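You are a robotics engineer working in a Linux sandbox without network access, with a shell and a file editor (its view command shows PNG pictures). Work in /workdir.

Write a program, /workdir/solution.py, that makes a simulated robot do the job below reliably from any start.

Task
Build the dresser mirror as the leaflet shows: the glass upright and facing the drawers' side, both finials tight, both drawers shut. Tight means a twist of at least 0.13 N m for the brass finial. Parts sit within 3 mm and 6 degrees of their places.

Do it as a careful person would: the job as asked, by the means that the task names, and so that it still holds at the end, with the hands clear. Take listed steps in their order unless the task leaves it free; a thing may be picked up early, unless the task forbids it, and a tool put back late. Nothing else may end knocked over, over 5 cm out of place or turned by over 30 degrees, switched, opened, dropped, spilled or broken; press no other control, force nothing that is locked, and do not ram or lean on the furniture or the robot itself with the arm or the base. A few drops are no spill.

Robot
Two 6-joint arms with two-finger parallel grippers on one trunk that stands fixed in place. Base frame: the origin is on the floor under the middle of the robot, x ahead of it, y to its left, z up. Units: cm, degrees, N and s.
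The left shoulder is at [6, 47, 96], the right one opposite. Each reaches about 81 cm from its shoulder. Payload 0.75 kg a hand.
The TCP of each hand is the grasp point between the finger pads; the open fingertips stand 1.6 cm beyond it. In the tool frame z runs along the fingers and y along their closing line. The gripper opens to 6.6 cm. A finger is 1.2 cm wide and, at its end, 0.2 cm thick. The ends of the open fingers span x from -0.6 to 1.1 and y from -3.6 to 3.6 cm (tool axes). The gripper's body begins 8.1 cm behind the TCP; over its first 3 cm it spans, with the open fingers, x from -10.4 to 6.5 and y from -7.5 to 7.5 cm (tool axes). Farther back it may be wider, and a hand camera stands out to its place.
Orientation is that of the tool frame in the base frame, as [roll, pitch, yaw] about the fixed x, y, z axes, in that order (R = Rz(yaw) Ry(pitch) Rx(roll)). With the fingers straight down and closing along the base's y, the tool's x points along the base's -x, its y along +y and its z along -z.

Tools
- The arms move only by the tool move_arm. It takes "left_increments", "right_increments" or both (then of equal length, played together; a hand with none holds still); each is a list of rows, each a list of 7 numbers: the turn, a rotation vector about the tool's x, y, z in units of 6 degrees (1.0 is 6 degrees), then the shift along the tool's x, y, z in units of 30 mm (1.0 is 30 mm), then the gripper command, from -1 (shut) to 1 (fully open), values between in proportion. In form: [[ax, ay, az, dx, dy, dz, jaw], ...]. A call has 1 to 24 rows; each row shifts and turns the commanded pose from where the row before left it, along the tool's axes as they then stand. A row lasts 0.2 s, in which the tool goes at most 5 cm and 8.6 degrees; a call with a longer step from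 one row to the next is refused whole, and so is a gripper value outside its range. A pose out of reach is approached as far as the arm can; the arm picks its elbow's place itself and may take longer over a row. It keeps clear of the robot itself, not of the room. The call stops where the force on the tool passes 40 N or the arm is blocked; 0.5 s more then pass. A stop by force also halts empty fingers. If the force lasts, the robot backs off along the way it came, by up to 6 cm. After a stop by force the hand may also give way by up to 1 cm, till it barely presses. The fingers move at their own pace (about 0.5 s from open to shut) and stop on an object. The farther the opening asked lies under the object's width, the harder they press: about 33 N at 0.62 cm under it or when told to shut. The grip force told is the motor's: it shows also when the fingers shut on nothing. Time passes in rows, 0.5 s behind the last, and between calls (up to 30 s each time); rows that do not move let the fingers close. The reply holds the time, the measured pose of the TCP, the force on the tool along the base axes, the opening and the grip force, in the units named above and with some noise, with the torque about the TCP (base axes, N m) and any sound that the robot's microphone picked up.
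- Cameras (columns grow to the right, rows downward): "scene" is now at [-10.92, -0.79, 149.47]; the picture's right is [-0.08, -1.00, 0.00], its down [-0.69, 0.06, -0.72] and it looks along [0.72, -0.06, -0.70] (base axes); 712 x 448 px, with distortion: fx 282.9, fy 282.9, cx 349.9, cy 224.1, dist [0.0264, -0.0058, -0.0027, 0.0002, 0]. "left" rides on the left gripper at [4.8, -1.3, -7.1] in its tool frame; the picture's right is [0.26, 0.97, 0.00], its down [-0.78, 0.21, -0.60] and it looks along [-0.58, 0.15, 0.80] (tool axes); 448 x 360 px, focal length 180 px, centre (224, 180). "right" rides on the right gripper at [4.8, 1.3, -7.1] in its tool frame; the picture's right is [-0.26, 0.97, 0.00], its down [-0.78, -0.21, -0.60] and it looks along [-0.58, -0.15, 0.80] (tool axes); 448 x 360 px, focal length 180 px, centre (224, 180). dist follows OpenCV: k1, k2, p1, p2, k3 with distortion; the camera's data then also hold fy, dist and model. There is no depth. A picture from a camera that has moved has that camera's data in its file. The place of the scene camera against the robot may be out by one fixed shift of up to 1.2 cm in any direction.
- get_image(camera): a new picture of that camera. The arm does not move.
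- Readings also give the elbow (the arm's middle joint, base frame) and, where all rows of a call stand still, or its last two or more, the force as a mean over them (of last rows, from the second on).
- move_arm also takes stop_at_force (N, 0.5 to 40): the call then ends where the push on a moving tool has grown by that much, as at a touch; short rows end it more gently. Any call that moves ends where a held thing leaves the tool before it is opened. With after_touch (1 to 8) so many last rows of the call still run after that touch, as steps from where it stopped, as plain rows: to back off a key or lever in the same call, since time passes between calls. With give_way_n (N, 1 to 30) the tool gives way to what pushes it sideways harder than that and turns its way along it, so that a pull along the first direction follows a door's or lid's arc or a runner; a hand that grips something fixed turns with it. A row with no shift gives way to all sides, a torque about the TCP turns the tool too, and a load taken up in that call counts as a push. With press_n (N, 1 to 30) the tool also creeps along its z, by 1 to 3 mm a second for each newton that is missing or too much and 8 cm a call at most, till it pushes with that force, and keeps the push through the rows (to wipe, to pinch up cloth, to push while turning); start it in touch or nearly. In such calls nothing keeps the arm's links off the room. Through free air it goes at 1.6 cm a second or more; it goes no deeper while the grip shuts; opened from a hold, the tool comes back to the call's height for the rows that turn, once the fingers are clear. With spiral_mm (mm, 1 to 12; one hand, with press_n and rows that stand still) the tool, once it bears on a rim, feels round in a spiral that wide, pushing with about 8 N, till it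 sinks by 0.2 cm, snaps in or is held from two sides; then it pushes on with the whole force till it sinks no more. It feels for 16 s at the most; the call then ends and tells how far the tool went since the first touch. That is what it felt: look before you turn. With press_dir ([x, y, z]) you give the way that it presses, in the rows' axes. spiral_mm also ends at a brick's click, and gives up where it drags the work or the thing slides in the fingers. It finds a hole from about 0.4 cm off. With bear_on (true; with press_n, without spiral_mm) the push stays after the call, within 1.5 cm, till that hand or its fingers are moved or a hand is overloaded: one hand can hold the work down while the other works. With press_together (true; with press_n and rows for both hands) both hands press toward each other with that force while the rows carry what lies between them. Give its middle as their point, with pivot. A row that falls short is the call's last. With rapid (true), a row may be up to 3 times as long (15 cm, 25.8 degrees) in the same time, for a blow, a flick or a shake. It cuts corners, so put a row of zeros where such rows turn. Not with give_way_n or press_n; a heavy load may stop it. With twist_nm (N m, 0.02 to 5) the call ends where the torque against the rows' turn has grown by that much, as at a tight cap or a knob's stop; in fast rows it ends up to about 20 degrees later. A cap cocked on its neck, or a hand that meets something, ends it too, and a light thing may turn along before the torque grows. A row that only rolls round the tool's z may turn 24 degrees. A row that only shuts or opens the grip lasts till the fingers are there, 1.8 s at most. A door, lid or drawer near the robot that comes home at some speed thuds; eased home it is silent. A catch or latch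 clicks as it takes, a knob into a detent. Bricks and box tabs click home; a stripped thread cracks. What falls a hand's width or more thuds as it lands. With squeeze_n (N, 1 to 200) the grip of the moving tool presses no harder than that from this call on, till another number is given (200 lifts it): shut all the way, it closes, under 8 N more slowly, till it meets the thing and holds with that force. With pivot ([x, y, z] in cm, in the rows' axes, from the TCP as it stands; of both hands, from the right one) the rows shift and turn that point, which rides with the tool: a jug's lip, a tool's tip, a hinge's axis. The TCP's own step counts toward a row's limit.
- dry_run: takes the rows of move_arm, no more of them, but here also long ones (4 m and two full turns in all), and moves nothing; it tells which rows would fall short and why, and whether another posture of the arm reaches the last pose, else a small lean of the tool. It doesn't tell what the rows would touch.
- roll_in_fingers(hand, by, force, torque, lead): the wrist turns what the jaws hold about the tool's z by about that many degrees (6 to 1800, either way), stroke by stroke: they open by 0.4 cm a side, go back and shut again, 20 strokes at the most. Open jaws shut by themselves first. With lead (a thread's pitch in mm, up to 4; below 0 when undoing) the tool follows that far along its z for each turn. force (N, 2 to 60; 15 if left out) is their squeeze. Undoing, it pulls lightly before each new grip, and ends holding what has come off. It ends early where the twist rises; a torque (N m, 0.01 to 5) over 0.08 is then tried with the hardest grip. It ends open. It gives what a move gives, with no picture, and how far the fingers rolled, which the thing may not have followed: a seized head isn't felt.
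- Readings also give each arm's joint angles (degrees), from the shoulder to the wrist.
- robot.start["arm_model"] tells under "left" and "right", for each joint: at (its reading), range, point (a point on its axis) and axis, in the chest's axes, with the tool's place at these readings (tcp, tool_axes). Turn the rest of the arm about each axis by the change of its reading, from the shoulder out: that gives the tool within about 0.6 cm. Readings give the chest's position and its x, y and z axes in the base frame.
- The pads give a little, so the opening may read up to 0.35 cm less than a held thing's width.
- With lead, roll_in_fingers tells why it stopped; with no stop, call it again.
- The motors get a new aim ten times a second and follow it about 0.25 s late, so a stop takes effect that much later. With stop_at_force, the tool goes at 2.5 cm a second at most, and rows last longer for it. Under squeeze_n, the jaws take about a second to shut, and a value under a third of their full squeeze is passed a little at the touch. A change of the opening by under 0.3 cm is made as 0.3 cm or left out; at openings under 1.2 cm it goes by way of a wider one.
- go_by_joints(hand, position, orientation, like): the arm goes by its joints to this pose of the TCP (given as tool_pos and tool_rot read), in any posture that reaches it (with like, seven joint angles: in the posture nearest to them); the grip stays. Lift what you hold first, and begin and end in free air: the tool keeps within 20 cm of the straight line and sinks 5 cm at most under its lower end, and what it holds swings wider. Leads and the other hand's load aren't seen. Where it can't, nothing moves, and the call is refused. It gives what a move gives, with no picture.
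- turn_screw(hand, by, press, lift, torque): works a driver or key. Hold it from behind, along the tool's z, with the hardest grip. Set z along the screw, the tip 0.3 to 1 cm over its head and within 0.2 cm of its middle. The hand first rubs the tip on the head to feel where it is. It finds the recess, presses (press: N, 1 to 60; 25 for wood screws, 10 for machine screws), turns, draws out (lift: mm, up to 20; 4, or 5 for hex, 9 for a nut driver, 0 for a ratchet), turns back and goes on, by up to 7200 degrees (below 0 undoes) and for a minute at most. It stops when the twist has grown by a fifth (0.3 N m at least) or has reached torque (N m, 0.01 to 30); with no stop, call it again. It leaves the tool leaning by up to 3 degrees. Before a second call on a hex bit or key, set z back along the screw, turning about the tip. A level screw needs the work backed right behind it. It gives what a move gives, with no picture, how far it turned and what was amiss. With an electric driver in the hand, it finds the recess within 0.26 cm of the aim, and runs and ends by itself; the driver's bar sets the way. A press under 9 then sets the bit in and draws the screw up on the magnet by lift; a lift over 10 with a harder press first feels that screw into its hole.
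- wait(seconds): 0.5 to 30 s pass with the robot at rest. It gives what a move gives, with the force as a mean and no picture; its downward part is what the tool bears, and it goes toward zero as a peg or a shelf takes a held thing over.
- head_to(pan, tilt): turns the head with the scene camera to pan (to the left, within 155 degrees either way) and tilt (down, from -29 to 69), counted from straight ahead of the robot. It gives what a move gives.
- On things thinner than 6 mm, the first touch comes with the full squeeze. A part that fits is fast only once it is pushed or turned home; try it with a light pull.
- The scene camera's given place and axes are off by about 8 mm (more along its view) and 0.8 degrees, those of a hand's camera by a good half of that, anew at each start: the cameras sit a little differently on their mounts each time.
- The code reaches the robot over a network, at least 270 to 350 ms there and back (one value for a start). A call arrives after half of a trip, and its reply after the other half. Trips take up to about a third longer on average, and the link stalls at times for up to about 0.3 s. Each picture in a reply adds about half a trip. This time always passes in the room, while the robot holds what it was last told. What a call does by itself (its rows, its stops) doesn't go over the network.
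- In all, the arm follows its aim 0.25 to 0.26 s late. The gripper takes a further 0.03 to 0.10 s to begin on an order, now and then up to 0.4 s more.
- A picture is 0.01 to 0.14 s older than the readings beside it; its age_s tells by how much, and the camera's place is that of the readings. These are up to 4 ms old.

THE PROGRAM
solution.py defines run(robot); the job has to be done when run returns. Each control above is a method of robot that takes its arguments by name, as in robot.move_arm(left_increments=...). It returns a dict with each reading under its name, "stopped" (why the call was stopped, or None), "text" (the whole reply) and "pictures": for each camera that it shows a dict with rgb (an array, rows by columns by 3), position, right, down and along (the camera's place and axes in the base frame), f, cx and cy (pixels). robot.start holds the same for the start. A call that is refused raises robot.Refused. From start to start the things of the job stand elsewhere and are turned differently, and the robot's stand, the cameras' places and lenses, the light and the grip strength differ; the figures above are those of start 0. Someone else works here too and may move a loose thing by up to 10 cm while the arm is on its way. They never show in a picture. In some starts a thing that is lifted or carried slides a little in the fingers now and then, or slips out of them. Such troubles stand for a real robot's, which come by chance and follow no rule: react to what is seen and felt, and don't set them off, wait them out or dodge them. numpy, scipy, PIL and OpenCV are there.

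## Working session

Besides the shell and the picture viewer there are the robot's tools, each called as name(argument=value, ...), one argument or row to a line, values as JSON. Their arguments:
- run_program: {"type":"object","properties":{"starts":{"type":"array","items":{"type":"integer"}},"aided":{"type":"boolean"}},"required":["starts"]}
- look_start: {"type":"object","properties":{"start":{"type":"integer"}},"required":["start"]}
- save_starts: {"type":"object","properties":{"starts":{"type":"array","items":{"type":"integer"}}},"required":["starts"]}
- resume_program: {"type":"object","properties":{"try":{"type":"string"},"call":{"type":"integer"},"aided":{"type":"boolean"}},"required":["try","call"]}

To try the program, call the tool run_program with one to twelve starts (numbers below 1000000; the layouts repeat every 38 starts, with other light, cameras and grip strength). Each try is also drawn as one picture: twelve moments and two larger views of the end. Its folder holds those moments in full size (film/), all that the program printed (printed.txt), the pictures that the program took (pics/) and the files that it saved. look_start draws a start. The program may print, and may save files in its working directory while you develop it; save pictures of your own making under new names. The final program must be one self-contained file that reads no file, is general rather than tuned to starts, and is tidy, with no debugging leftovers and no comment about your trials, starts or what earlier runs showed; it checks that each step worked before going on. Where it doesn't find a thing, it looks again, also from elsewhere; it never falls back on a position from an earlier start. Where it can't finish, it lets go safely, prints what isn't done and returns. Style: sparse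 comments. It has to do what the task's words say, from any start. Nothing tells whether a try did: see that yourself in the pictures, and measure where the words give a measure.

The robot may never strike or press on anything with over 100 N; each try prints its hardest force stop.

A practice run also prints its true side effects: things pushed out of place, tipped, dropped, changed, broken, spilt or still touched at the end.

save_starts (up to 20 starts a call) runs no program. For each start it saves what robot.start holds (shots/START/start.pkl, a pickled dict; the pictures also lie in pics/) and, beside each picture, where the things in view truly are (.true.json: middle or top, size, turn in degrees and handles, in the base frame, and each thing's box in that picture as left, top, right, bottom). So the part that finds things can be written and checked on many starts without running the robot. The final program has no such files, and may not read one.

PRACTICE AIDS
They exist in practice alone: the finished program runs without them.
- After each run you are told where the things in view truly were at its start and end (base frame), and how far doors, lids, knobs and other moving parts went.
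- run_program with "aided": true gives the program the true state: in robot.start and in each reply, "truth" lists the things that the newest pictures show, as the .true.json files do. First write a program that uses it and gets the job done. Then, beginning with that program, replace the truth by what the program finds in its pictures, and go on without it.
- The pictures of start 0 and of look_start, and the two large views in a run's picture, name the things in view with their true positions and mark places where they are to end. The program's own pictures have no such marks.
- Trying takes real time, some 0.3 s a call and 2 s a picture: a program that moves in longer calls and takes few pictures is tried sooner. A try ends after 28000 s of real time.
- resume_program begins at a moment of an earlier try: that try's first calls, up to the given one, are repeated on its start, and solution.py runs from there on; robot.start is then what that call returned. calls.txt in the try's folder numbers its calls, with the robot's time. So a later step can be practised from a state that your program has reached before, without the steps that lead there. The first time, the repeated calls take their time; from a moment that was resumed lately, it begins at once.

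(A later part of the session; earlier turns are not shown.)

```bash
cd /workdir/dev; cat src/e_vision.py src/f_belief.py src/g_arm.py
```

```text
# ---------------------------------------------------------------- pictures

DIRECTIONS = 12
GREY, RED, BUFF, YELLOW, ANY = range(5)
HUE = np.array([ANY, RED, BUFF, YELLOW, GREY, BUFF, RED, ANY, GREY, GREY])


def soft_step(x):
    return 0.5 + 0.5 * np.tanh(x)


class Picture:
    def __init__(self, data):
        self.rgb, self.f = data["rgb"], data["f"]
        self.centre = np.array([data["cx"], data["cy"]]) - 0.5
        self.told = pose(frame(data["along"], data["right"]), data["position"])
        self.height, self.width = self.rgb.shape[:2]
        if "dist" in data:
            lens, ideal = [np.array([[self.f, 0, self.centre[0]], [0, fy, self.centre[1]], [0, 0, 1]])
                           for fy in (data["fy"], self.f)]
            maps = cv2.initUndistortRectifyMap(lens, data["dist"], None, ideal, (self.width, self.height), cv2.CV_32F)
            self.rgb = cv2.remap(self.rgb, *maps, cv2.INTER_CUBIC, borderMode=cv2.BORDER_REPLICATE)
        self.smooth = cv2.GaussianBlur(self.rgb.astype(np.float32), (0, 0), 0.6)
        self.edge_maps, self.hues = self.oriented_edges(), None

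    def sort_colours(self, white):
        """How likely each pixel is grey, red, buff or yellow, given the colour of the grey board."""
        L = np.log(cv2.GaussianBlur(self.smooth, (0, 0), 0.5) / np.float32(white) + 0.04)
        a, b = L[..., 0] - L[..., 1], L[..., 1] - L[..., 2]
        angle = np.arctan2(a, b) / DEG
        red, yellow = soft_step((angle - 43) / 4), soft_step((24.5 - angle) / 3)
        vivid = soft_step((a + b - 0.32 + 0.1 * red) / 0.08)
        self.hues = np.array([1 - vivid, vivid * red, vivid * (1 - red - yellow), vivid * yellow, 0 * a])

    def contrast(self, uv, inward, hue):
        """How much more of the hue lies just inside each edge point than just outside."""
        return self.hues[(hue, *self.pixels(uv + 1.6 * inward))] - self.hues[(hue, *self.pixels(uv - 1.6 * inward))]

    def evidence(self, uv, direction, inward, hue):
        return self.edge_maps[(direction, *self.pixels(uv))] + 0.4 * self.contrast(uv, inward, hue)

    def oriented_edges(self):
        """For each direction, how clearly an edge with that normal passes each pixel, from 0 to 1."""
        gx, gy = [cv2.Sobel(self.smooth, cv2.CV_32F, *d, scale=1 / 8) for d in ((1, 0), (0, 1))]
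        level = (cv2.blur(self.smooth.mean(2), (5, 5)) + 30) ** 2
        xx, xy, yy = [cv2.GaussianBlur((a * b).sum(2), (0, 0), 0.8) / level for a, b in ((gx, gx), (gx, gy), (gy, gy))]
        maps = []
        for k in range(DIRECTIONS):
            c, s = math.cos(k * math.pi / DIRECTIONS), math.sin(k * math.pi / DIRECTIONS)
            across = c * c * xx + 2 * c * s * xy + s * s * yy
            v = np.maximum(across - 4 * (xx + yy - across), 0)
            maps.append(cv2.GaussianBlur(v / (v + 0.08 ** 2), (0, 0), 1.0))
        return np.array(maps)

    def project(self, camera, points):
        local = apply(inv(camera), points)
        return local[..., :2] / np.maximum(local[..., 2:], 0.5) * self.f + self.centre

    def rays(self, camera, uv):
        d = np.column_stack([(uv - self.centre) / self.f, np.ones(len(uv))])
        return d / np.linalg.norm(d, axis=1, keepdims=True) @ camera[:3, :3].T

    def contains(self, uv, margin=4):
        return ((uv > margin) & (uv < (self.width - 1 - margin, self.height - 1 - margin))).all(-1)

    def pixels(self, uv):
        """Row and column indices."""
        return (np.clip(uv[..., 1] + 0.5, 0, self.height - 1).astype(int),
                np.clip(uv[..., 0] + 0.5, 0, self.width - 1).astype(int))

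    def pixel_jacobian(self, camera, points):
        """How each point's pixel moves with a twist of the point: points x 2 x 6."""
        local = apply(inv(camera), points)
        depth = local[:, 2, None, None]
        g = self.f / depth * np.concatenate([np.tile(np.eye(2), (len(local), 1, 1)), -local[:, :2, None] / depth], 2)
        g = g @ camera[:3, :3].T
        return np.concatenate([g, np.cross(points[:, None], g)], 2)

    def nearest_edge(self, uv, normal, hue, spread):
        """Offset along each inward normal to the likeliest edge in the picture, and its weight from 0 to 1."""
        reach = math.ceil(2.5 * spread) + 1
        steps = np.arange(-reach, reach + 0.1, 0.5)
        line = uv[:, None] + steps[:, None] * normal[:, None]
        tangent = normal[:, None, ::-1] * (1, -1)
        colours = np.mean([cv2.remap(self.smooth, (line + a * tangent).astype(np.float32), None, cv2.INTER_LINEAR,
                                     borderMode=cv2.BORDER_REPLICATE) for a in (-1.2, 0, 1.2)], axis=0)
        level = ndimage.uniform_filter1d(colours.mean(2), 9, axis=1)[:, 1:-1] + 30
        slope = np.linalg.norm(colours[:, 2:] - colours[:, :-2], axis=2) / level
        before, here, after, steps = slope[:, :-2], slope[:, 1:-1], slope[:, 2:], steps[2:-2]
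        weight = ((here >= before) & (here > after)) * here ** 2 / (here ** 2 + 0.1 ** 2)
        contrast = self.contrast(line[:, 2:-2], normal[:, None], hue[:, None])
        weight = weight * np.exp(-0.5 * (steps / spread) ** 2) * np.clip(0.5 + contrast, 0, 1)
        best = np.arange(len(uv)), weight.argmax(1)
        fraction = (before - after)[best] / np.minimum((before - 2 * here + after)[best], -1e-6)
        return steps[best[1]] + 0.25 * np.clip(fraction, -1, 1), weight[best]


class Outline:
    """The visible edge points of item number k among the placed shapes."""

    def __init__(self, picture, camera, items, k):
        shape, T = items[k]
        eye = camera[:3, 3]
        i = shape.outline(apply(inv(T), eye))
        points = apply(T, shape.points[i])
        uv = picture.project(camera, points)
        tangent = picture.project(camera, points + 0.02 * shape.tangents[i] @ T[:3, :3].T) - uv
        tangent /= np.linalg.norm(tangent, axis=1, keepdims=True) + 1e-9
        ok = picture.contains(uv) & ((points - eye) @ camera[:3, 2] > 1)
        i, uv, distance = i[ok], uv[ok], np.linalg.norm(points[ok] - eye, axis=1)
        normal = tangent[ok, ::-1] * (-1, 1)
        rays = picture.rays(camera, np.vstack([uv + a * normal for a in (-0.4, 0.4, -3, 3)]))
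        depth, material, facing, owner = [a.reshape(4, len(i), *a.shape[1:]) for a in cast(items, eye, rays)]
        slack = 0.08 + 2.5 * distance / picture.f + 0.3 * ~shape.sharp[i]
        inner = (owner[:2] == k) & (np.abs(depth[:2] - distance) < slack)
        own = inner.any(0) & (depth[:2].min(0) > distance - slack)
        silhouette = material[0] != material[1]
        if shape.solids[0].material == ROBOT:
            ok = own & silhouette
        else:
            crease = ((facing[0] * facing[1]).sum(1) < 0.75) | (np.abs(depth[0] - depth[1]) > 2 * slack)
            ok = own & (silhouette | crease) & (material != ROBOT).all(0)
        direction = np.round(np.arctan2(normal[:, 1], normal[:, 0]) / math.pi * DIRECTIONS).astype(int) % DIRECTIONS
        cell = np.column_stack([np.floor(uv / 2), direction // 3])
        ok = np.flatnonzero(ok)[np.unique(cell[ok], axis=0, return_index=True)[1]]
        self.points, self.tangents, self.direction = shape.points[i[ok]], shape.tangents[i[ok]], direction[ok]
        self.normal = np.where(inner[1, ok, None], normal[ok], -normal[ok])
        self.clearness = np.where(silhouette[ok], 1, 0.3)
        hues = HUE[material[:2, ok]]
        self.hue = np.where(hues[0] == hues[1], ANY, np.where(inner[1, ok], hues[1], hues[0]))


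# ---------------------------------------------------------------- what is known, and how well

def spread6(cm, degrees):
    return np.concatenate([np.broadcast_to(cm, 3), np.broadcast_to(degrees, 3) * DEG])


class Belief:
    """Joint covariance of the nodes, which keep their own means."""

    def __init__(self):
        self.P, self.nodes, self.rng = np.zeros((0, 0)), [], np.random.default_rng(0)

    def enrol(self, node, sd):
        n = len(self.P)
        self.P = np.pad(self.P, (0, len(sd)))
        self.P[n:, n:] = np.diag(np.square(sd))
        self.nodes.append(node)
        return slice(n, n + len(sd))

    def save(self):
        return self.P.copy(), [(node.parent, node.mean) for node in self.nodes]

    def restore(self, saved, step=None):
        self.P = saved[0].copy()
        for node, (parent, mean) in zip(self.nodes, saved[1]):
            node.parent, node.mean = parent, mean
            if step is not None:
                node.nudge(step[node.slot])

    def remap(self, slot, rows, noise=0):
        """The errors in slot become rows times all errors, plus new noise."""
        F = np.eye(len(self.P))
        F[slot] = rows
        self.P = F @ self.P @ F.T
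        self.P[slot, slot] += noise

    def select(self, slot):
        return np.eye(len(self.P))[slot]


class Frame:
    """An uncertain pose on a parent, or in the base frame."""

    def __init__(self, belief, parent, mean, sd):
        self.belief, self.parent, self.mean = belief, parent, mean
        self.slot = belief.enrol(self, sd)

    def pose(self):
        return self.parent.pose() @ self.mean if self.parent else self.mean

    def jacobian(self):
        own = adjoint(self.pose()) @ self.belief.select(self.slot)
        return own + self.parent.jacobian() if self.parent else own

    def nudge(self, d):
        self.mean = self.mean @ pose(rot(d[3:]), d[:3])

    def attach(self, parent):
        T = self.pose()
        self.belief.remap(self.slot, adjoint(inv(T)) @ (self.jacobian() - parent.jacobian()))
        self.parent, self.mean = parent, inv(parent.pose()) @ T

    def turn_over(self, T):
        """Takes T, a pose in which the thing looks the same, for its pose."""
        step = inv(self.pose()) @ T
        self.belief.remap(self.slot, adjoint(inv(step)) @ self.belief.select(self.slot))
        self.mean = self.mean @ step

    def loosen(self, sd, axes=np.eye(4), keep=np.ones(6)):
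        """Adds doubt along axes given in the frame itself; where keep is 0 the old doubt is dropped."""
        A = adjoint(axes)
        rows = A @ np.diag(keep) @ adjoint(inv(axes)) @ self.belief.select(self.slot)
        self.belief.remap(self.slot, rows, A @ np.diag(np.square(sd)) @ A.T)

    def reset(self, parent, mean, sd, axes=np.eye(4)):
        self.parent, self.mean = parent, mean
        self.loosen(sd, axes, np.zeros(6))


class Joints:
    """An arm's true tool pose: its readings plus lasting and passing errors of the joints."""

    LASTING = np.radians([1.3, 0.4, 0.6, 2.8, 1.0, 2.5])
    PASSING = np.radians([0.12, 0.12, 0.2, 0.25, 0.25, 0.25])

    def __init__(self, belief, side):
        self.belief, self.side, self.mean, self.parent, self.read = belief, side, np.zeros(12), None, None
        self.slot = belief.enrol(self, np.concatenate([self.LASTING, self.PASSING]))

    def error(self):
        return self.mean[:6] + self.mean[6:]

    def angles(self):
        return self.read + self.error()

    def pose(self):
        return forward(self.side, self.angles())

    def jacobian(self):
        return np.tile(screws(self.side, self.angles()), 2) @ self.belief.select(self.slot)

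    def nudge(self, d):
        self.mean = self.mean + d

    def loosen(self, scale):
        self.belief.P[self.slot, self.slot] += np.diag(np.append(scale * self.LASTING, np.zeros(6)) ** 2)

    def take_reading(self, q):
        if self.read is not None:
            fade = math.exp(-posture_change(q, self.read) / (60 * DEG))
            keep = np.repeat([1, fade], 6)
            noise = np.concatenate([np.zeros(6), self.PASSING ** 2 * (1 - fade ** 2)])
            self.belief.remap(self.slot, keep[:, None] * self.belief.select(self.slot), np.diag(noise))
            self.mean = self.mean * keep
        self.read = q


Support = collections.namedtuple("Support", "share amount merit")


class Fit:
    """Moves the belief to where the outlines of some frames lie on the edges of one picture."""

    def __init__(self, picture, camera, placed, frames):
        self.picture, self.camera, self.placed, self.belief = picture, camera, placed, camera.belief
        self.saved, self.frames, self.support = self.belief.save(), frames, {}
        self.step = np.zeros(len(self.belief.P))
        self.trace()
        if self.outlines and self.search():
            self.trace()
        for spread in (2.0, 1.3, 0.9):
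            self.refine(spread)
        self.trace()
        for spread in (0.9, 0.7, 0.7):
            information = self.refine(spread)
        P = self.belief.P @ np.linalg.inv(np.eye(len(self.step)) + information @ self.belief.P)
        self.belief.P = (P + P.T) / 2

    def undo(self):
        self.belief.restore(self.saved)

    def trace(self):
        frames, items = self.placed()
        C = self.camera.pose()
        found = {f: Outline(self.picture, C, items, frames.index(f)) for f in self.frames}
        self.outlines = {f: o for f, o in found.items() if len(o.points) >= 8}

    def linearise(self, f):
        C, points = self.camera.pose(), apply(f.pose(), self.outlines[f].points)
        return (points, self.picture.project(C, points), self.picture.pixel_jacobian(C, points),
                f.jacobian() - self.camera.jacobian())

    def search(self):
        """Random search along the directions in which the doubt moves the outlines by a pixel or more."""
        rng = self.belief.rng
        values, vectors = np.linalg.eigh(self.belief.P)
        root = vectors * np.sqrt(np.maximum(values, 0))
        shares = np.sqrt([len(o.points) for o in self.outlines.values()])
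        columns = []
        for (f, o), share in zip(self.outlines.items(), shares / shares.sum()):
            _, uv, G, D = self.linearise(f)
            i = rng.permutation(len(uv))[:int(300 * share) + 1]
            columns.append((uv[i], G[i] @ D @ root, o.direction[i], o.normal[i], o.hue[i]))
        uv, A, *kind = [np.concatenate(c) for c in zip(*columns)]
        squares, axes = np.linalg.eigh(np.tensordot(A, A, ((0, 1), (0, 1))) / len(uv))
        if squares[-1] < 1.2 ** 2:
            return False
        axes = axes.T[-8:][squares[-8:] > 0.4 ** 2]
        A = A @ axes.T

        def score(z):
            return self.picture.evidence(uv + np.tensordot(z, A, (1, 2)), *kind).mean(1) - 0.004 * (z ** 2).sum(1)

        z = 1.2 * rng.normal(size=(4000, len(axes)))
        for width in (0.4, 0.25, 0.15, 0.08, 0.04):
            z = z[np.argsort(-score(z))[:40]]
            z = np.vstack([z, np.repeat(z, 30, 0) + width * rng.normal(size=(1200, len(axes)))])
        self.step = root @ axes.T @ z[score(z).argmax()]
        self.belief.restore(self.saved, self.step)
        return True

    def refine(self, spread):
        n, C = len(self.step), self.camera.pose()
        information, pull, self.support = np.zeros((n, n)), np.zeros(n), {}
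        for f, o in self.outlines.items():
            points, uv, G, D = self.linearise(f)
            J = np.column_stack([np.einsum("ni,nij->nj", o.normal, G), o.clearness == 1])
            offset, weight = self.picture.nearest_edge(uv, o.normal, o.hue, spread)
            self.support[f] = Support(np.average(weight > 0.1, weights=o.clearness), o.clearness.sum(),
                                      (self.picture.evidence(uv, o.direction, o.normal, o.hue) - 0.3).sum())
            JW = J.T * weight / (1 + (1.5 * offset / spread) ** 2) / spread ** 2
            # The edges of one part share their errors, in pose and in thickness, so many points add little.
            middle = points.mean(0)
            pixel = norm(middle - C[:3, 3]) / self.picture.f
            shared, D = 0.3 * np.eye(7), np.vstack([D, np.zeros(n)])
            shared[:6, :6] = adjoint(pose(C[:3, :3], middle)) * spread6(pixel * np.array([0.2, 0.2, 0.7]), 0.15)
            damping = np.linalg.inv(np.eye(7) + JW @ J @ shared @ shared.T)
            information += D.T @ damping @ JW @ J @ D
            pull += D.T @ damping @ JW @ (offset + J @ D @ self.step)
        P = self.belief.P
        self.step = P @ np.linalg.solve(np.eye(n) + information @ P, pull)
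        self.belief.restore(self.saved, self.step)
        return information


# ---------------------------------------------------------------- moving the arms

SAG = np.radians([0, 0.48, 0.3, 1.5, 0.8, 0])
FRICTION = np.radians([0.12, 0.32, 0.3, 0.13, 0.18, 0.1])
LOAD_FRICTION = np.radians([0, 0.28, 0, 0, 0, 0])


class Trouble(Exception):
    """A step could not be planned or did not work."""


class Arm:
    """Steers one arm by true joint angles, making up for its sag and friction."""

    def __init__(self, world, name):
        self.world, self.name, self.side = world, name, SIDES[name]
        belief = world.belief
        self.joints = Joints(belief, self.side)
        self.camera = Frame(belief, self.joints, camera_mount(self.side), spread6(0.3, 0.45))
        self.fingers = {s: Frame(belief, self.joints, np.eye(4), spread6((0.001, 0.02, 0.001), 0.001)) for s in BOTH}
        self.aim, self.adrift, self.lead, self.trim = None, True, np.zeros(6), np.zeros((2, 6))
        self.jaw = self.opening = FULL_OPENING
        self.held = self.grasp = self.twist = None

    def take_reading(self, reply):
        R = Rotation.from_euler("xyz", reply[self.name + "_tool_rot"], degrees=True).as_matrix()
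        coarse = np.radians(np.delete(reply[self.name + "_joint angles"], 2))
        fine = inverse(self.side, pose(R, reply[self.name + "_tool_pos"]))
        self.joints.take_reading(fine if np.abs(fine - coarse).max() < 1.5 * DEG else coarse)
        self.opening, self.twist = reply[self.name + "_grip_width"], np.dot(reply[self.name + "_moment"], R[:, 2])
        for s, finger in self.fingers.items():
            finger.mean = shift(y=s * self.opening / 2)
        if self.aim is None:
            self.aim = self.joints.read

    def angles(self):
        return self.joints.angles()

    def pose(self):
        return self.joints.pose()

    def hull(self, q):
        """Boxes round the arm and what it holds, at one or many sets of joint angles."""
        groups = [arm_boxes(self.side, q, max(self.opening, self.jaw))]
        if self.held:
            groups.append(moved(forward(self.side, q) @ self.held.mean, self.held.boxes))
        return joined(groups)

    def yielding(self, q):
        """How far each joint sags under gravity, and how far it trails for friction."""
        frames, S = links(self.side, q), screws(self.side, q)
        load = np.zeros(6)
        for joints, mass, point in ((2, 0.5, frames[2][:3, 3]), (3, 0.5, frames[3][:3, 3]),
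                                    (6, 1.0, apply(frames[6], (0, 0, -10)))):
            load[:joints] -= mass / 30 * (S[2] + np.cross(S[3:].T, point)[:, 2])[:joints]
        return SAG * load, FRICTION + LOAD_FRICTION * np.abs(load)

    def rows_to(self, aim):
        """Rows that take the command to these joint angles."""
        step = inv(forward(self.side, self.aim)) @ forward(self.side, aim)
        turned = rotvec(step[:3, :3])
        if norm(turned) > 8.4 * DEG or norm(step[:3, 3]) > 4.9:
            return self.rows_to((self.aim + aim) / 2) + self.rows_to(aim)
        self.aim = aim
        return [self.row(turned, step[:3, 3])]

    def row(self, turned=np.zeros(3), shifted=np.zeros(3)):
        return [*(turned / (6 * DEG)).tolist(), *(shifted / 3).tolist(), 2 * self.jaw / FULL_OPENING - 1]

    def play(self, rows, **options):
        """Returns why the rows were stopped, if they were."""
        return self.world.call("move_arm", **{self.name + "_increments": rows}, **options)["stopped"]

    def anchor(self):
        """Makes the command known again, as the one that keeps the arm where it is."""
        self.aim = self.joints.read - self.yielding(self.joints.read)[0] + self.trim.mean(0)
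        self.lead, self.adrift = np.zeros(6), False
        T = forward(self.side, self.aim)
        with contextlib.suppress(self.world.robot.Refused):
            self.world.call("go_by_joints", hand=self.name, position=T[:3, 3].tolist(),
                            orientation=Rotation.from_matrix(T[:3, :3]).as_euler("xyz", degrees=True).tolist(),
                            like=np.insert(np.degrees(self.aim), 2, 0).tolist())

    def follow(self, path, keep_lead=False):
        """Plays true joint angles, one set a row."""
        if self.adrift:
            self.anchor()
        rows, turning_point = [], self.joints.read
        self.trim *= math.exp(-posture_change(path[-1], self.angles()) / (90 * DEG))
        for q in np.asarray(path) - self.joints.error():
            if not keep_lead:
                moves = (np.abs(q - turning_point) > 0.05 * DEG) | ((q - turning_point) * self.lead > 0)
                self.lead = np.where(moves, np.sign(q - turning_point), self.lead)
                turning_point = np.where(moves, q, turning_point)
            sag, friction = self.yielding(q)
            rows += self.rows_to(q - sag + self.lead * friction + np.where(self.lead > 0, *self.trim))
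        rows += self.rows_to(self.aim)
        for i in range(0, len(rows), 24):
            stopped = self.play(rows[i:i + 24])
            if stopped:
                self.adrift = True
                raise Trouble(f"the {self.name} arm was {stopped.split(';')[0]}")

    def learn(self, target, gain):
        """Remembers some of how far the joints have missed target in free air."""
        miss = np.clip(target - self.angles(), -DEG, DEG)
        self.trim += gain * miss * np.where(np.array([self.lead > 0, self.lead <= 0]), 1, 0.5)

    def approach(self, target, direction, stroke):
        """Comes at joint angles along a direction. Every joint is led in, so that its friction pulls a known way."""
        back = np.linalg.solve(screws(self.side, target), np.append(-stroke * direction, np.zeros(3)))
        lead_in = np.where(back < 0, -1, 1) * np.maximum(0.45 * DEG - np.abs(back) / 2, 0)
        t = np.array([1, 0.8, 0.6, 0.45, 0.3, 0.18, 0.08, 0])
        path = target + np.outer(t, back) + np.outer(np.maximum(2 * t - 1, 0), lead_in)
        self.follow(np.vstack([self.paced([self.angles(), path[0]], 1.5, 5), path]))

    def paced(self, corners, cm=4.2, degrees=7.5):
        """Rows along straight pieces in joint space, starting and ending gently."""
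        q = np.vstack([np.linspace(a, b, 12, endpoint=False) for a, b in zip(corners, corners[1:])] + [corners[-1]])
        T = forward(self.side, q)
        turned = Rotation.from_matrix((inv(T[:-1]) @ T[1:])[:, :3, :3]).magnitude()
        cost = np.max([np.linalg.norm(np.diff(T[:, :3, 3], axis=0), axis=1) / cm, turned / (degrees * DEG),
                       np.abs(np.diff(q, axis=0)).max(1) / (1.5 * degrees * DEG)], axis=0)
        way = np.concatenate([[0], np.cumsum(cost + 1e-9)])
        count = math.ceil(way[-1] + 2.5)
        speed = np.minimum(1, np.minimum(np.arange(1, count + 1) / 3, np.arange(count, 0, -1) / 4))
        marks = np.cumsum(speed) / speed.sum() * way[-1]
        return np.column_stack([np.interp(marks, way, column) for column in q.T])

    def line(self, goal, cm=1.0, degrees=5.0, start=None):
        """Rows of true joint angles along the straight way to a tool pose."""
        start = self.pose() if start is None else start
        d = gap(start, goal)
        count = math.ceil(max(norm(d[:3]) / cm, norm(d[3:]) / (degrees * DEG), 1))
        marks = [*(np.arange(1, count + 1) - 0.35) / count, 1]
        path = inverse(self.side, np.array([nudged(start, d * t) for t in marks]))
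        if np.isnan(path).any() or np.abs(np.diff(np.vstack([inverse(self.side, start), path]), axis=0)).max() > 1:
            raise Trouble(f"the {self.name} arm cannot reach along its way")
        return path

    def holds(self):
        return self.held is not None and self.opening > max(0.12, self.grasp.width - 0.7)

    def set_jaw(self, opening):
        self.jaw, self.adrift = float(np.clip(opening, 0, FULL_OPENING)), True
        self.play([self.row()] * 2)

    def screw(self, angle, step, torque):
        """Grips and rolls until the twist has grown by torque; returns the angle rolled and whether it has."""
        count, before = math.ceil(angle / step), self.angles()[5]
        self.jaw, self.adrift = 0.0, True
        stopped = self.play([self.row()] + [self.row(Z * angle / count)] * count, twist_nm=torque)
        say('  screw %.0f' % ((before - self.angles()[5]) * self.side / DEG), (stopped or '')[8:18], 'twist %.2f' % self.twist, self.opening, self.pose()[:3, 3])
        return (before - self.angles()[5]) * self.side, "torque" in stopped if stopped else -self.twist > torque + 0.04

    def bear_down(self, cm):
        """Presses along the fingers for a moment."""
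        self.adrift = True
        self.play([self.row(shifted=Z * cm * share) for share in (0.4, 0.3, 0.3, 0, 0, -0.5)])

    def wind_back(self, angle, opening):
        """Opens, draws the fingers clear and rolls the empty hand."""
        count = math.ceil(abs(angle) / (23 * DEG) + 0.01)
        self.jaw, self.adrift = opening, True
        self.play([self.row()] * 2 + [self.row(shifted=-0.9 * Z)] * 2 + [self.row(Z * angle / count)] * count)
```

```bash
cd /workdir/dev; cat src/h_space.py src/i_world.py
```

```text
# ---------------------------------------------------------------- room to move

FINGER_SPANS = [(-0.15, 0.92, 0, 0.3, 1.1, 1.9), (-0.45, 1.08, 0, 0.62, 0.3, 1.1), (-0.8, 1.28, 0, 1.07, -0.7, 0.3),
                (-1.3, 1.55, 0.1, 1.7, -2, -0.7), (-1.9, 1.9, 0.25, 2.45, -3.5, -2), (-2.6, 2.7, 0.35, 3, -8.1, -3.5)]
SAFE_LOWER, SAFE_UPPER = np.radians([[-150, -90, 24, -165, 12, -167], [150, 68.5, 165, 165, 121, 167]])
LEVERS = np.array([55, 55, 45, 15, 22, 10])
REST = np.radians([-5, -25, 110, 0, 85, 0])
TRANSIT_GAP = 2.0


def boxes(spans, margin=0.0):
    """Poses of the middles, and half sizes, of boxes given as x0, x1, y0, y1, z0, z1."""
    spans = np.reshape(spans, (-1, 3, 2))
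    return shifts(spans.mean(2)), np.abs(spans[..., 1] - spans[..., 0]) / 2 + margin


def boxes_of(shape, margin=0.0):
    return boxes([np.column_stack([s.corners.min(0), s.corners.max(0)]) for s in shape.solids if s.material != HOLE],
                 margin)


def moved(T, group, margin=0.0):
    return T[..., None, :, :] @ group[0], group[1] + margin


def joined(groups):
    return np.concatenate([g[0] for g in groups], axis=-3), np.concatenate([g[1] for g in groups])


FINGER_BOXES = {s: boxes(np.array(FINGER_SPANS) * (1, 1, s, s, 1, 1)) for s in BOTH}
PALM, FOREARM_HULL, UPPER_ARM_HULL = boxes(HAND_BOXES, 0.5), boxes(FOREARM_BOX, 1), boxes(UPPER_ARM_BOX, 1)
BULKY = len(HAND_BOXES) + 2
PLATFORM = boxes([-40, 19, -70, 70, 0, 85])


def hand_boxes(T, opening):
    return joined([moved(T @ shifts(np.multiply.outer(opening, Y) * s / 2), FINGER_BOXES[s]) for s in BOTH]
                  + [moved(T, PALM)])


def arm_boxes(side, q, opening):
    """The fingers' boxes, then the bulky ones with a margin."""
    frames = links(side, q)
    return joined([hand_boxes(frames[6], opening), moved(frames[3], FOREARM_HULL), moved(frames[1], UPPER_ARM_HULL)])


def separation(M, a, b):
    """Widest gap along a separating axis between boxes of half sizes a, placed at M, and boxes b at the origin."""
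    R, t, span = M[:, :3, :3], M[:, :3, 3], np.abs(M[:, :3, :3])
    gaps = [np.abs(t) - b - np.einsum("nij,nj->ni", span, a),
            np.abs(np.einsum("ni,nij->nj", t, R)) - a - np.einsum("ni,nij->nj", b, span)]
    for i, j, k in ((0, 1, 2), (1, 2, 0), (2, 0, 1)):
        across = (np.abs(t[:, k, None] * R[:, j] - t[:, j, None] * R[:, k])
                  - b[:, j, None] * span[:, k] - b[:, k, None] * span[:, j]
                  - a[:, (1, 2, 0)] * span[:, i][:, (2, 0, 1)] - a[:, (2, 0, 1)] * span[:, i][:, (1, 2, 0)])
        gaps.append((across - 1e-3) / np.sqrt(np.maximum(1 - R[:, i] ** 2, 1e-9)))
    return np.hstack(gaps).max(1)


def clearance(moving, fixed, cap=TRANSIT_GAP + 0.5):
    """Least gap to the fixed boxes for each placing of the moving ones, up to cap; negative where they overlap."""
    (A, a), (B, b) = moving, fixed
    shape, A, to_b = A.shape[:-3], A.reshape(-1, len(a), 4, 4), inv(B)
    least = np.full(len(A), float(cap))
    for first in range(0, len(A), 200):
        local = A[first:first + 200, :, :3, 3] @ to_b[:, :3, :3].reshape(-1, 3).T + to_b[:, :3, 3].ravel()
        outside = np.maximum(np.abs(local.reshape(-1, len(a), len(b), 3)) - b, 0)
        n, m, k = np.nonzero(np.einsum("...i,...i", outside, outside) < (np.linalg.norm(a, axis=1)[:, None] + cap) ** 2)
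        np.minimum.at(least, first + n, separation(to_b[k] @ A[first + n, m], a[m], b[k]))
    return least.reshape(shape)


def strain(q):
    """How awkward the postures are; infinite where they are out of bounds."""
    room = np.nan_to_num(np.minimum(q - SAFE_LOWER, SAFE_UPPER - q), nan=-1) / DEG
    cost = (np.maximum(1 - room / (20, 14, 25, 40, 20, 15), 0) ** 2).sum(-1)
    return np.where(room.min(-1) >= 0, cost, np.inf)


def travel(a, b):
    return np.linalg.norm((a - b) * LEVERS, axis=-1)


def route(arm, goal, fixed, room=TRANSIT_GAP):
    """Corners of a free way through joint space from where the arm is; a narrow one if there is no other."""
    side, start, rng = arm.side, arm.angles(), arm.world.rng
    ends = np.array([start, goal])
    raised = [inverse(side, shift(z=h) @ forward(side, ends)) for h in (4, 10, 18)]
    drawn_back = [ends + np.radians([0, -a, b, 0, 0, 0]) for a, b in ((12, 0), (25, 10), (40, 35))]
    scattered = start + rng.random((40, 6)) * (goal - start) + np.radians(rng.normal((0, -20, 10, 0, 0, 0), 20, (40, 6)))
    nodes = np.vstack([*raised, *drawn_back, REST, scattered])
    nodes = nodes[np.isfinite(strain(nodes))]
    nodes = np.vstack([ends, nodes[clearance(arm.hull(nodes), fixed) >= room]])
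    tight = clearance(arm.hull(ends), fixed)
    lengths, free = travel(nodes[:, None], nodes) + 8, set()

    def is_free(a, b):
        q = np.linspace(nodes[a], nodes[b], math.ceil(lengths[a, b] / 1.5))
        needed = np.minimum((tight - 0.25 + 0.12 * travel(q[:, None], ends)).min(1), room)
        return (clearance(arm.hull(q), fixed) >= needed).all()

    while True:
        toward_goal = csgraph.dijkstra(lengths, indices=1, return_predecessors=True)[1]
        if toward_goal[0] < 0 and room > 0.7:
            return route(arm, goal, fixed, 0.65 * room)
        if toward_goal[0] < 0:
            raise Trouble(f"the {arm.name} arm has no free way")
        way = [0]
        while way[-1] != 1:
            way.append(toward_goal[way[-1]])
        for a, b in zip(way, way[1:]):
            if (a, b) not in free and not is_free(a, b):
                lengths[a, b] = lengths[b, a] = np.inf
                break
            free.add((a, b))
        else:
            return nodes[way]


def viewpoint(arm, points, distance, fixed, slope=65, unlike=(), along=None):
    """Joint angles from which the arm's camera sees the points.

    unlike: lines of sight to shun, each as a heading with its weight; along: a heading to prefer.
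    """
    centre, mount = points.mean(0), arm.camera.mean
    gaze = inv(pose(frame(mount[:3, :3] @ (0, -0.42, 1), X), mount[:3, 3]))
    azimuth, dip, roll, far = [a.ravel() for a in np.meshgrid(
        np.arange(0, 360, 22.5) * DEG, np.radians([20, 35, 50, 65, 80]), np.arange(0, 360, 45) * DEG,
        (1, 1.3, 1.7, 2.2))]
    eyes = shift(*centre) @ spins(2, azimuth) @ spins(1, 90 * DEG + dip) @ shifts(np.outer(-far * distance, Z))
    q = inverse(arm.side, eyes @ spins(2, roll) @ gaze)
    cost = strain(q) + np.nan_to_num(travel(q, arm.angles())) / 150 + ((dip / DEG - slope) / 35) ** 2 + 2 * np.log(far)
    for shunned, weight in unlike:
        cost += weight * np.cos(azimuth - shunned) ** 2
    if along is not None:
        cost -= 4 * np.cos(azimuth - along)
    order = np.argsort(cost)[:np.isfinite(cost).sum()]
    if len(order):
        order = order[clearance(arm.hull(q[order]), fixed) >= TRANSIT_GAP][:40]
    if not len(order):
        raise Trouble(f"the {arm.name} arm has no place to look from")
    items = arm.world.placed(without=arm)[1]
    for i in order:
        rays = points - eyes[i, :3, 3]
        length = np.linalg.norm(rays, axis=1)
        cost[i] += 5 * np.mean(cast(items, eyes[i, :3, 3], rays / length[:, None])[0] < length - 1.8)
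    return q[order[cost[order].argmin()]]


# ---------------------------------------------------------------- the scene

TABLE_SPAN = (-82, 77, -20.4, 60, -4, -BOARD_THICKNESS)
TABLE_SHAPE = Shape(box(*TABLE_SPAN, TABLE), 50)
LEAFLET_SHAPE = Shape([Solid(*[[(x, z / 2 + y, z) for x, y in ((-21, 0), (21, 0), (21, 1), (-21, 1))]
                               for z in (0, 26.5)], PAPER)], 1)
LEAFLET_BOXES = boxes([(-22.5, 22.5, -1.5, 20, 0, 9), (-22.5, 22.5, 3, 20, 9, 28)])
BOARD_HEIGHT = 74.9
# How a fitted part can move: its play, the height about which it turns, and the way in which it is free.
PLAY = {"upright": (spread6((0.04, 0.04, 0.04), (0.12, 0.12, 1.2)), 0, []),
        "mirror": (spread6((0.15, 0.08, 0.06), (3, 0.2, 0.4)), PIN_Z, [3]),
        "rail": (spread6((0.09, 0.09, 0.05), (0.5, 0.2, 0.4)), 0, []),
        "finial": (spread6((0.08, 0.08, 0.15), 0.7), 0, [2]),
        "drawer": (spread6((0.1, 0.4, 0.06), (1, 0.5, 1)), 0, [1])}


class Part(Frame):
    def __init__(self, belief, kind):
        super().__init__(belief, None, np.eye(4), np.zeros(6))
        self.kind, self.shape, self.boxes = kind, SHAPES[kind], boxes_of(SHAPES[kind])
        self.centre = (self.shape.low + self.shape.high) / 2
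        self.corners = np.array(list(itertools.product(*zip(self.shape.low, self.shape.high))))
        self.known = self.seen = self.examined = self.doubted = self.fitted = self.done = False
        self.seat, self.attempts = None, 0
        self.failures = np.zeros((2, len(GRASPS[kind].tool) if kind in GRASPS else 0))

    def middle(self):
        return apply(self.pose(), self.centre)

    def hull(self, margin=0.0):
        return moved(self.pose(), self.boxes, margin)

    def landmarks(self):
        return apply(self.pose(), [s.centre for s in self.shape.solids])


class World:
    """The robot's readings and pictures, and all that follows from them."""

    def __init__(self, robot):
        self.robot, self.belief, self.rng = robot, Belief(), np.random.default_rng(0)
        self.arms = [Arm(self, name) for name in SIDES]
        self.head = Frame(self.belief, None, np.eye(4), spread6((0.7, 0.7, 1.0), 0.7))
        self.head_told = np.eye(4)
        self.board, self.leaflet = Part(self.belief, "board"), None
        kinds = ["plinth", "mirror", "upright", "upright", "rail", "drawer", "drawer", "finial", "finial"]
        self.parts = [Part(self.belief, kind) for kind in kinds]
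        self.plinth, self.mirror, self.rail = self.parts[0], self.parts[1], self.parts[4]
        self.white = {}
        for arm in self.arms:
            arm.take_reading(robot.start)

    def call(self, name, **arguments):
        reply = getattr(self.robot, name)(**arguments)
        for arm in self.arms:
            if arm.name + "_tool_pos" in reply:
                arm.take_reading(reply)
        return reply

    def of_kind(self, kind):
        return [p for p in self.parts if p.kind == kind]

    def known(self):
        return [p for p in [self.board] + self.parts if p.known]

    def other(self, arm):
        return self.arms[arm is self.arms[0]]

    def obstacles(self, arm=None, but=()):
        """Boxes of the furniture and the parts; given an arm, without what it holds and with the other arm."""
        groups = [PLATFORM] + [p.hull() for p in self.parts if p.seen and p not in but and not (arm and p is arm.held)]
        if self.board.known:
            groups += [self.board.hull(), moved(self.board.pose(), boxes(TABLE_SPAN))]
        if self.leaflet is not None:
            groups.append(moved(self.board.pose() @ self.leaflet, LEAFLET_BOXES))
        if arm:
            other = self.other(arm)
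            groups.append(moved(np.eye(4), other.hull(other.angles()), 1.5))
        return joined(groups)

    def placed(self, without=None):
        """All that pictures can show: the frames, and beside them their shapes with poses."""
        pairs = [(p, (p.shape, p.pose())) for p in self.known()]
        if self.board.known:
            pairs.append((None, (TABLE_SHAPE, self.board.pose())))
        if self.leaflet is not None:
            pairs.append((None, (LEAFLET_SHAPE, self.board.pose() @ self.leaflet)))
        for arm in self.arms:
            if arm is not without:
                frames = links(arm.side, arm.angles())
                pairs += [(None, (HAND_SHAPE, frames[6])), (None, (FOREARM_SHAPE, frames[3]))]
                for s, finger in arm.fingers.items():
                    T = frames[6] @ finger.mean
                    pairs += [(finger, (FINGERS[s], T)), (None, (KNUCKLES[s], T))]
        return tuple(map(list, zip(*pairs)))

    def shoot(self, arm=None):
        """A new picture from that arm's camera, or from the head's."""
        name = arm.name if arm else "scene"
        picture = Picture(self.call("get_image", camera=name)["pictures"][name])
        picture.camera = arm.camera if arm else self.head
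        if not arm:
            self.head.mean = picture.told @ inv(self.head_told) @ self.head.mean
            self.head_told = picture.told
        self.balance(picture)
        return picture

    def balance(self, picture):
        """Sorts the picture's colours, with the board as the measure of grey."""
        C = picture.camera.pose()
        uv = np.mgrid[6:picture.width:12, 6:picture.height:12].reshape(2, -1).T
        material = cast(self.placed()[1], C[:3, 3], picture.rays(C, uv))[1]
        colours = picture.smooth[picture.pixels(uv[material == BOARD])]
        white = self.white.get(picture.camera, np.array([101.0, 105.0, 95.0]))
        tint = np.log((colours + 4) / white)
        colours = colours[np.ptp(tint, axis=1) < 0.25]
        if len(colours) >= 30:
            white = self.white[picture.camera] = np.median(colours, axis=0)
        picture.sort_colours(white)

    def fit(self, picture, frames):
        return Fit(picture, picture.camera, self.placed, frames)

    def holder(self, part):
        return next((arm for arm in self.arms if arm.held is part), None)

    def unsettle(self, part, scale):
        """Allows for the ways in which the part may have moved."""
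        if self.holder(part):
            pinch = inv(part.mean) @ shift(*self.holder(part).grasp.pinch)
            part.loosen(scale * spread6((0.25, 0.05, 0.25), (1, 3, 1)), pinch)
        elif part.fitted:
            play, pivot, free = PLAY[part.kind]
            axes, keep = shift(z=pivot), np.isin(range(6), free)
            offset = gap(np.eye(4), inv(part.seat @ axes) @ part.mean @ axes) * keep
            part.mean = part.seat @ axes @ nudged(np.eye(4), offset) @ inv(axes)
            part.loosen(play * np.where(keep, scale, max(scale, 1)), axes, keep)
        else:
            level_axes = inv(part.pose()) @ shift(*part.middle())
            part.loosen(scale * spread6((0.3, 0.3, 0.01), (0.05, 0.05, 10 / norm(part.shape.high - part.centre))), level_axes)

    def fit_all(self, picture):
        frames, support = self.known(), collections.defaultdict(lambda: Support(1, 0, 0))
        while True:
            fit = self.fit(picture, frames)
            poor = [f for f, s in fit.support.items() if s.share < 0.5]
            if not poor:
                support.update(fit.support)
                return support
            fit.undo()
            worst = min(poor, key=lambda f: fit.support[f].share)
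            frames.remove(worst)
            support[worst] = fit.support[worst]

    def absorb(self, picture):
        """Updates the belief from all known parts in the picture; returns how well it bears out each.

        A part that fits badly may have moved. If the board fits badly, the arm with the camera was misjudged.
        """
        before, support = self.belief.save(), self.fit_all(picture)
        suspects = [self.board] if picture.camera is not self.head and support[self.board].amount > 150 else []
        for part in suspects + sorted(self.parts, key=lambda p: -support[p].amount):
            prior = before
            for scale in (1, 3):
                if support[part].share > 0.8 or support[part].amount < 25:
                    break
                after = self.belief.save()
                self.belief.restore(prior)
                if part is self.board:
                    picture.camera.parent.loosen(0.3 * scale)
                else:
                    self.unsettle(part, scale)
                loosened, trial = self.belief.save(), self.fit_all(picture)
                needed = max(support[part].share + 0.08, 0.75 if part is self.plinth else 0.62)
                if trial[part].share > needed and trial[part].merit > support[part].merit:
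                    before, support = loosened, trial
                else:
                    self.belief.restore(after)
        return support
```

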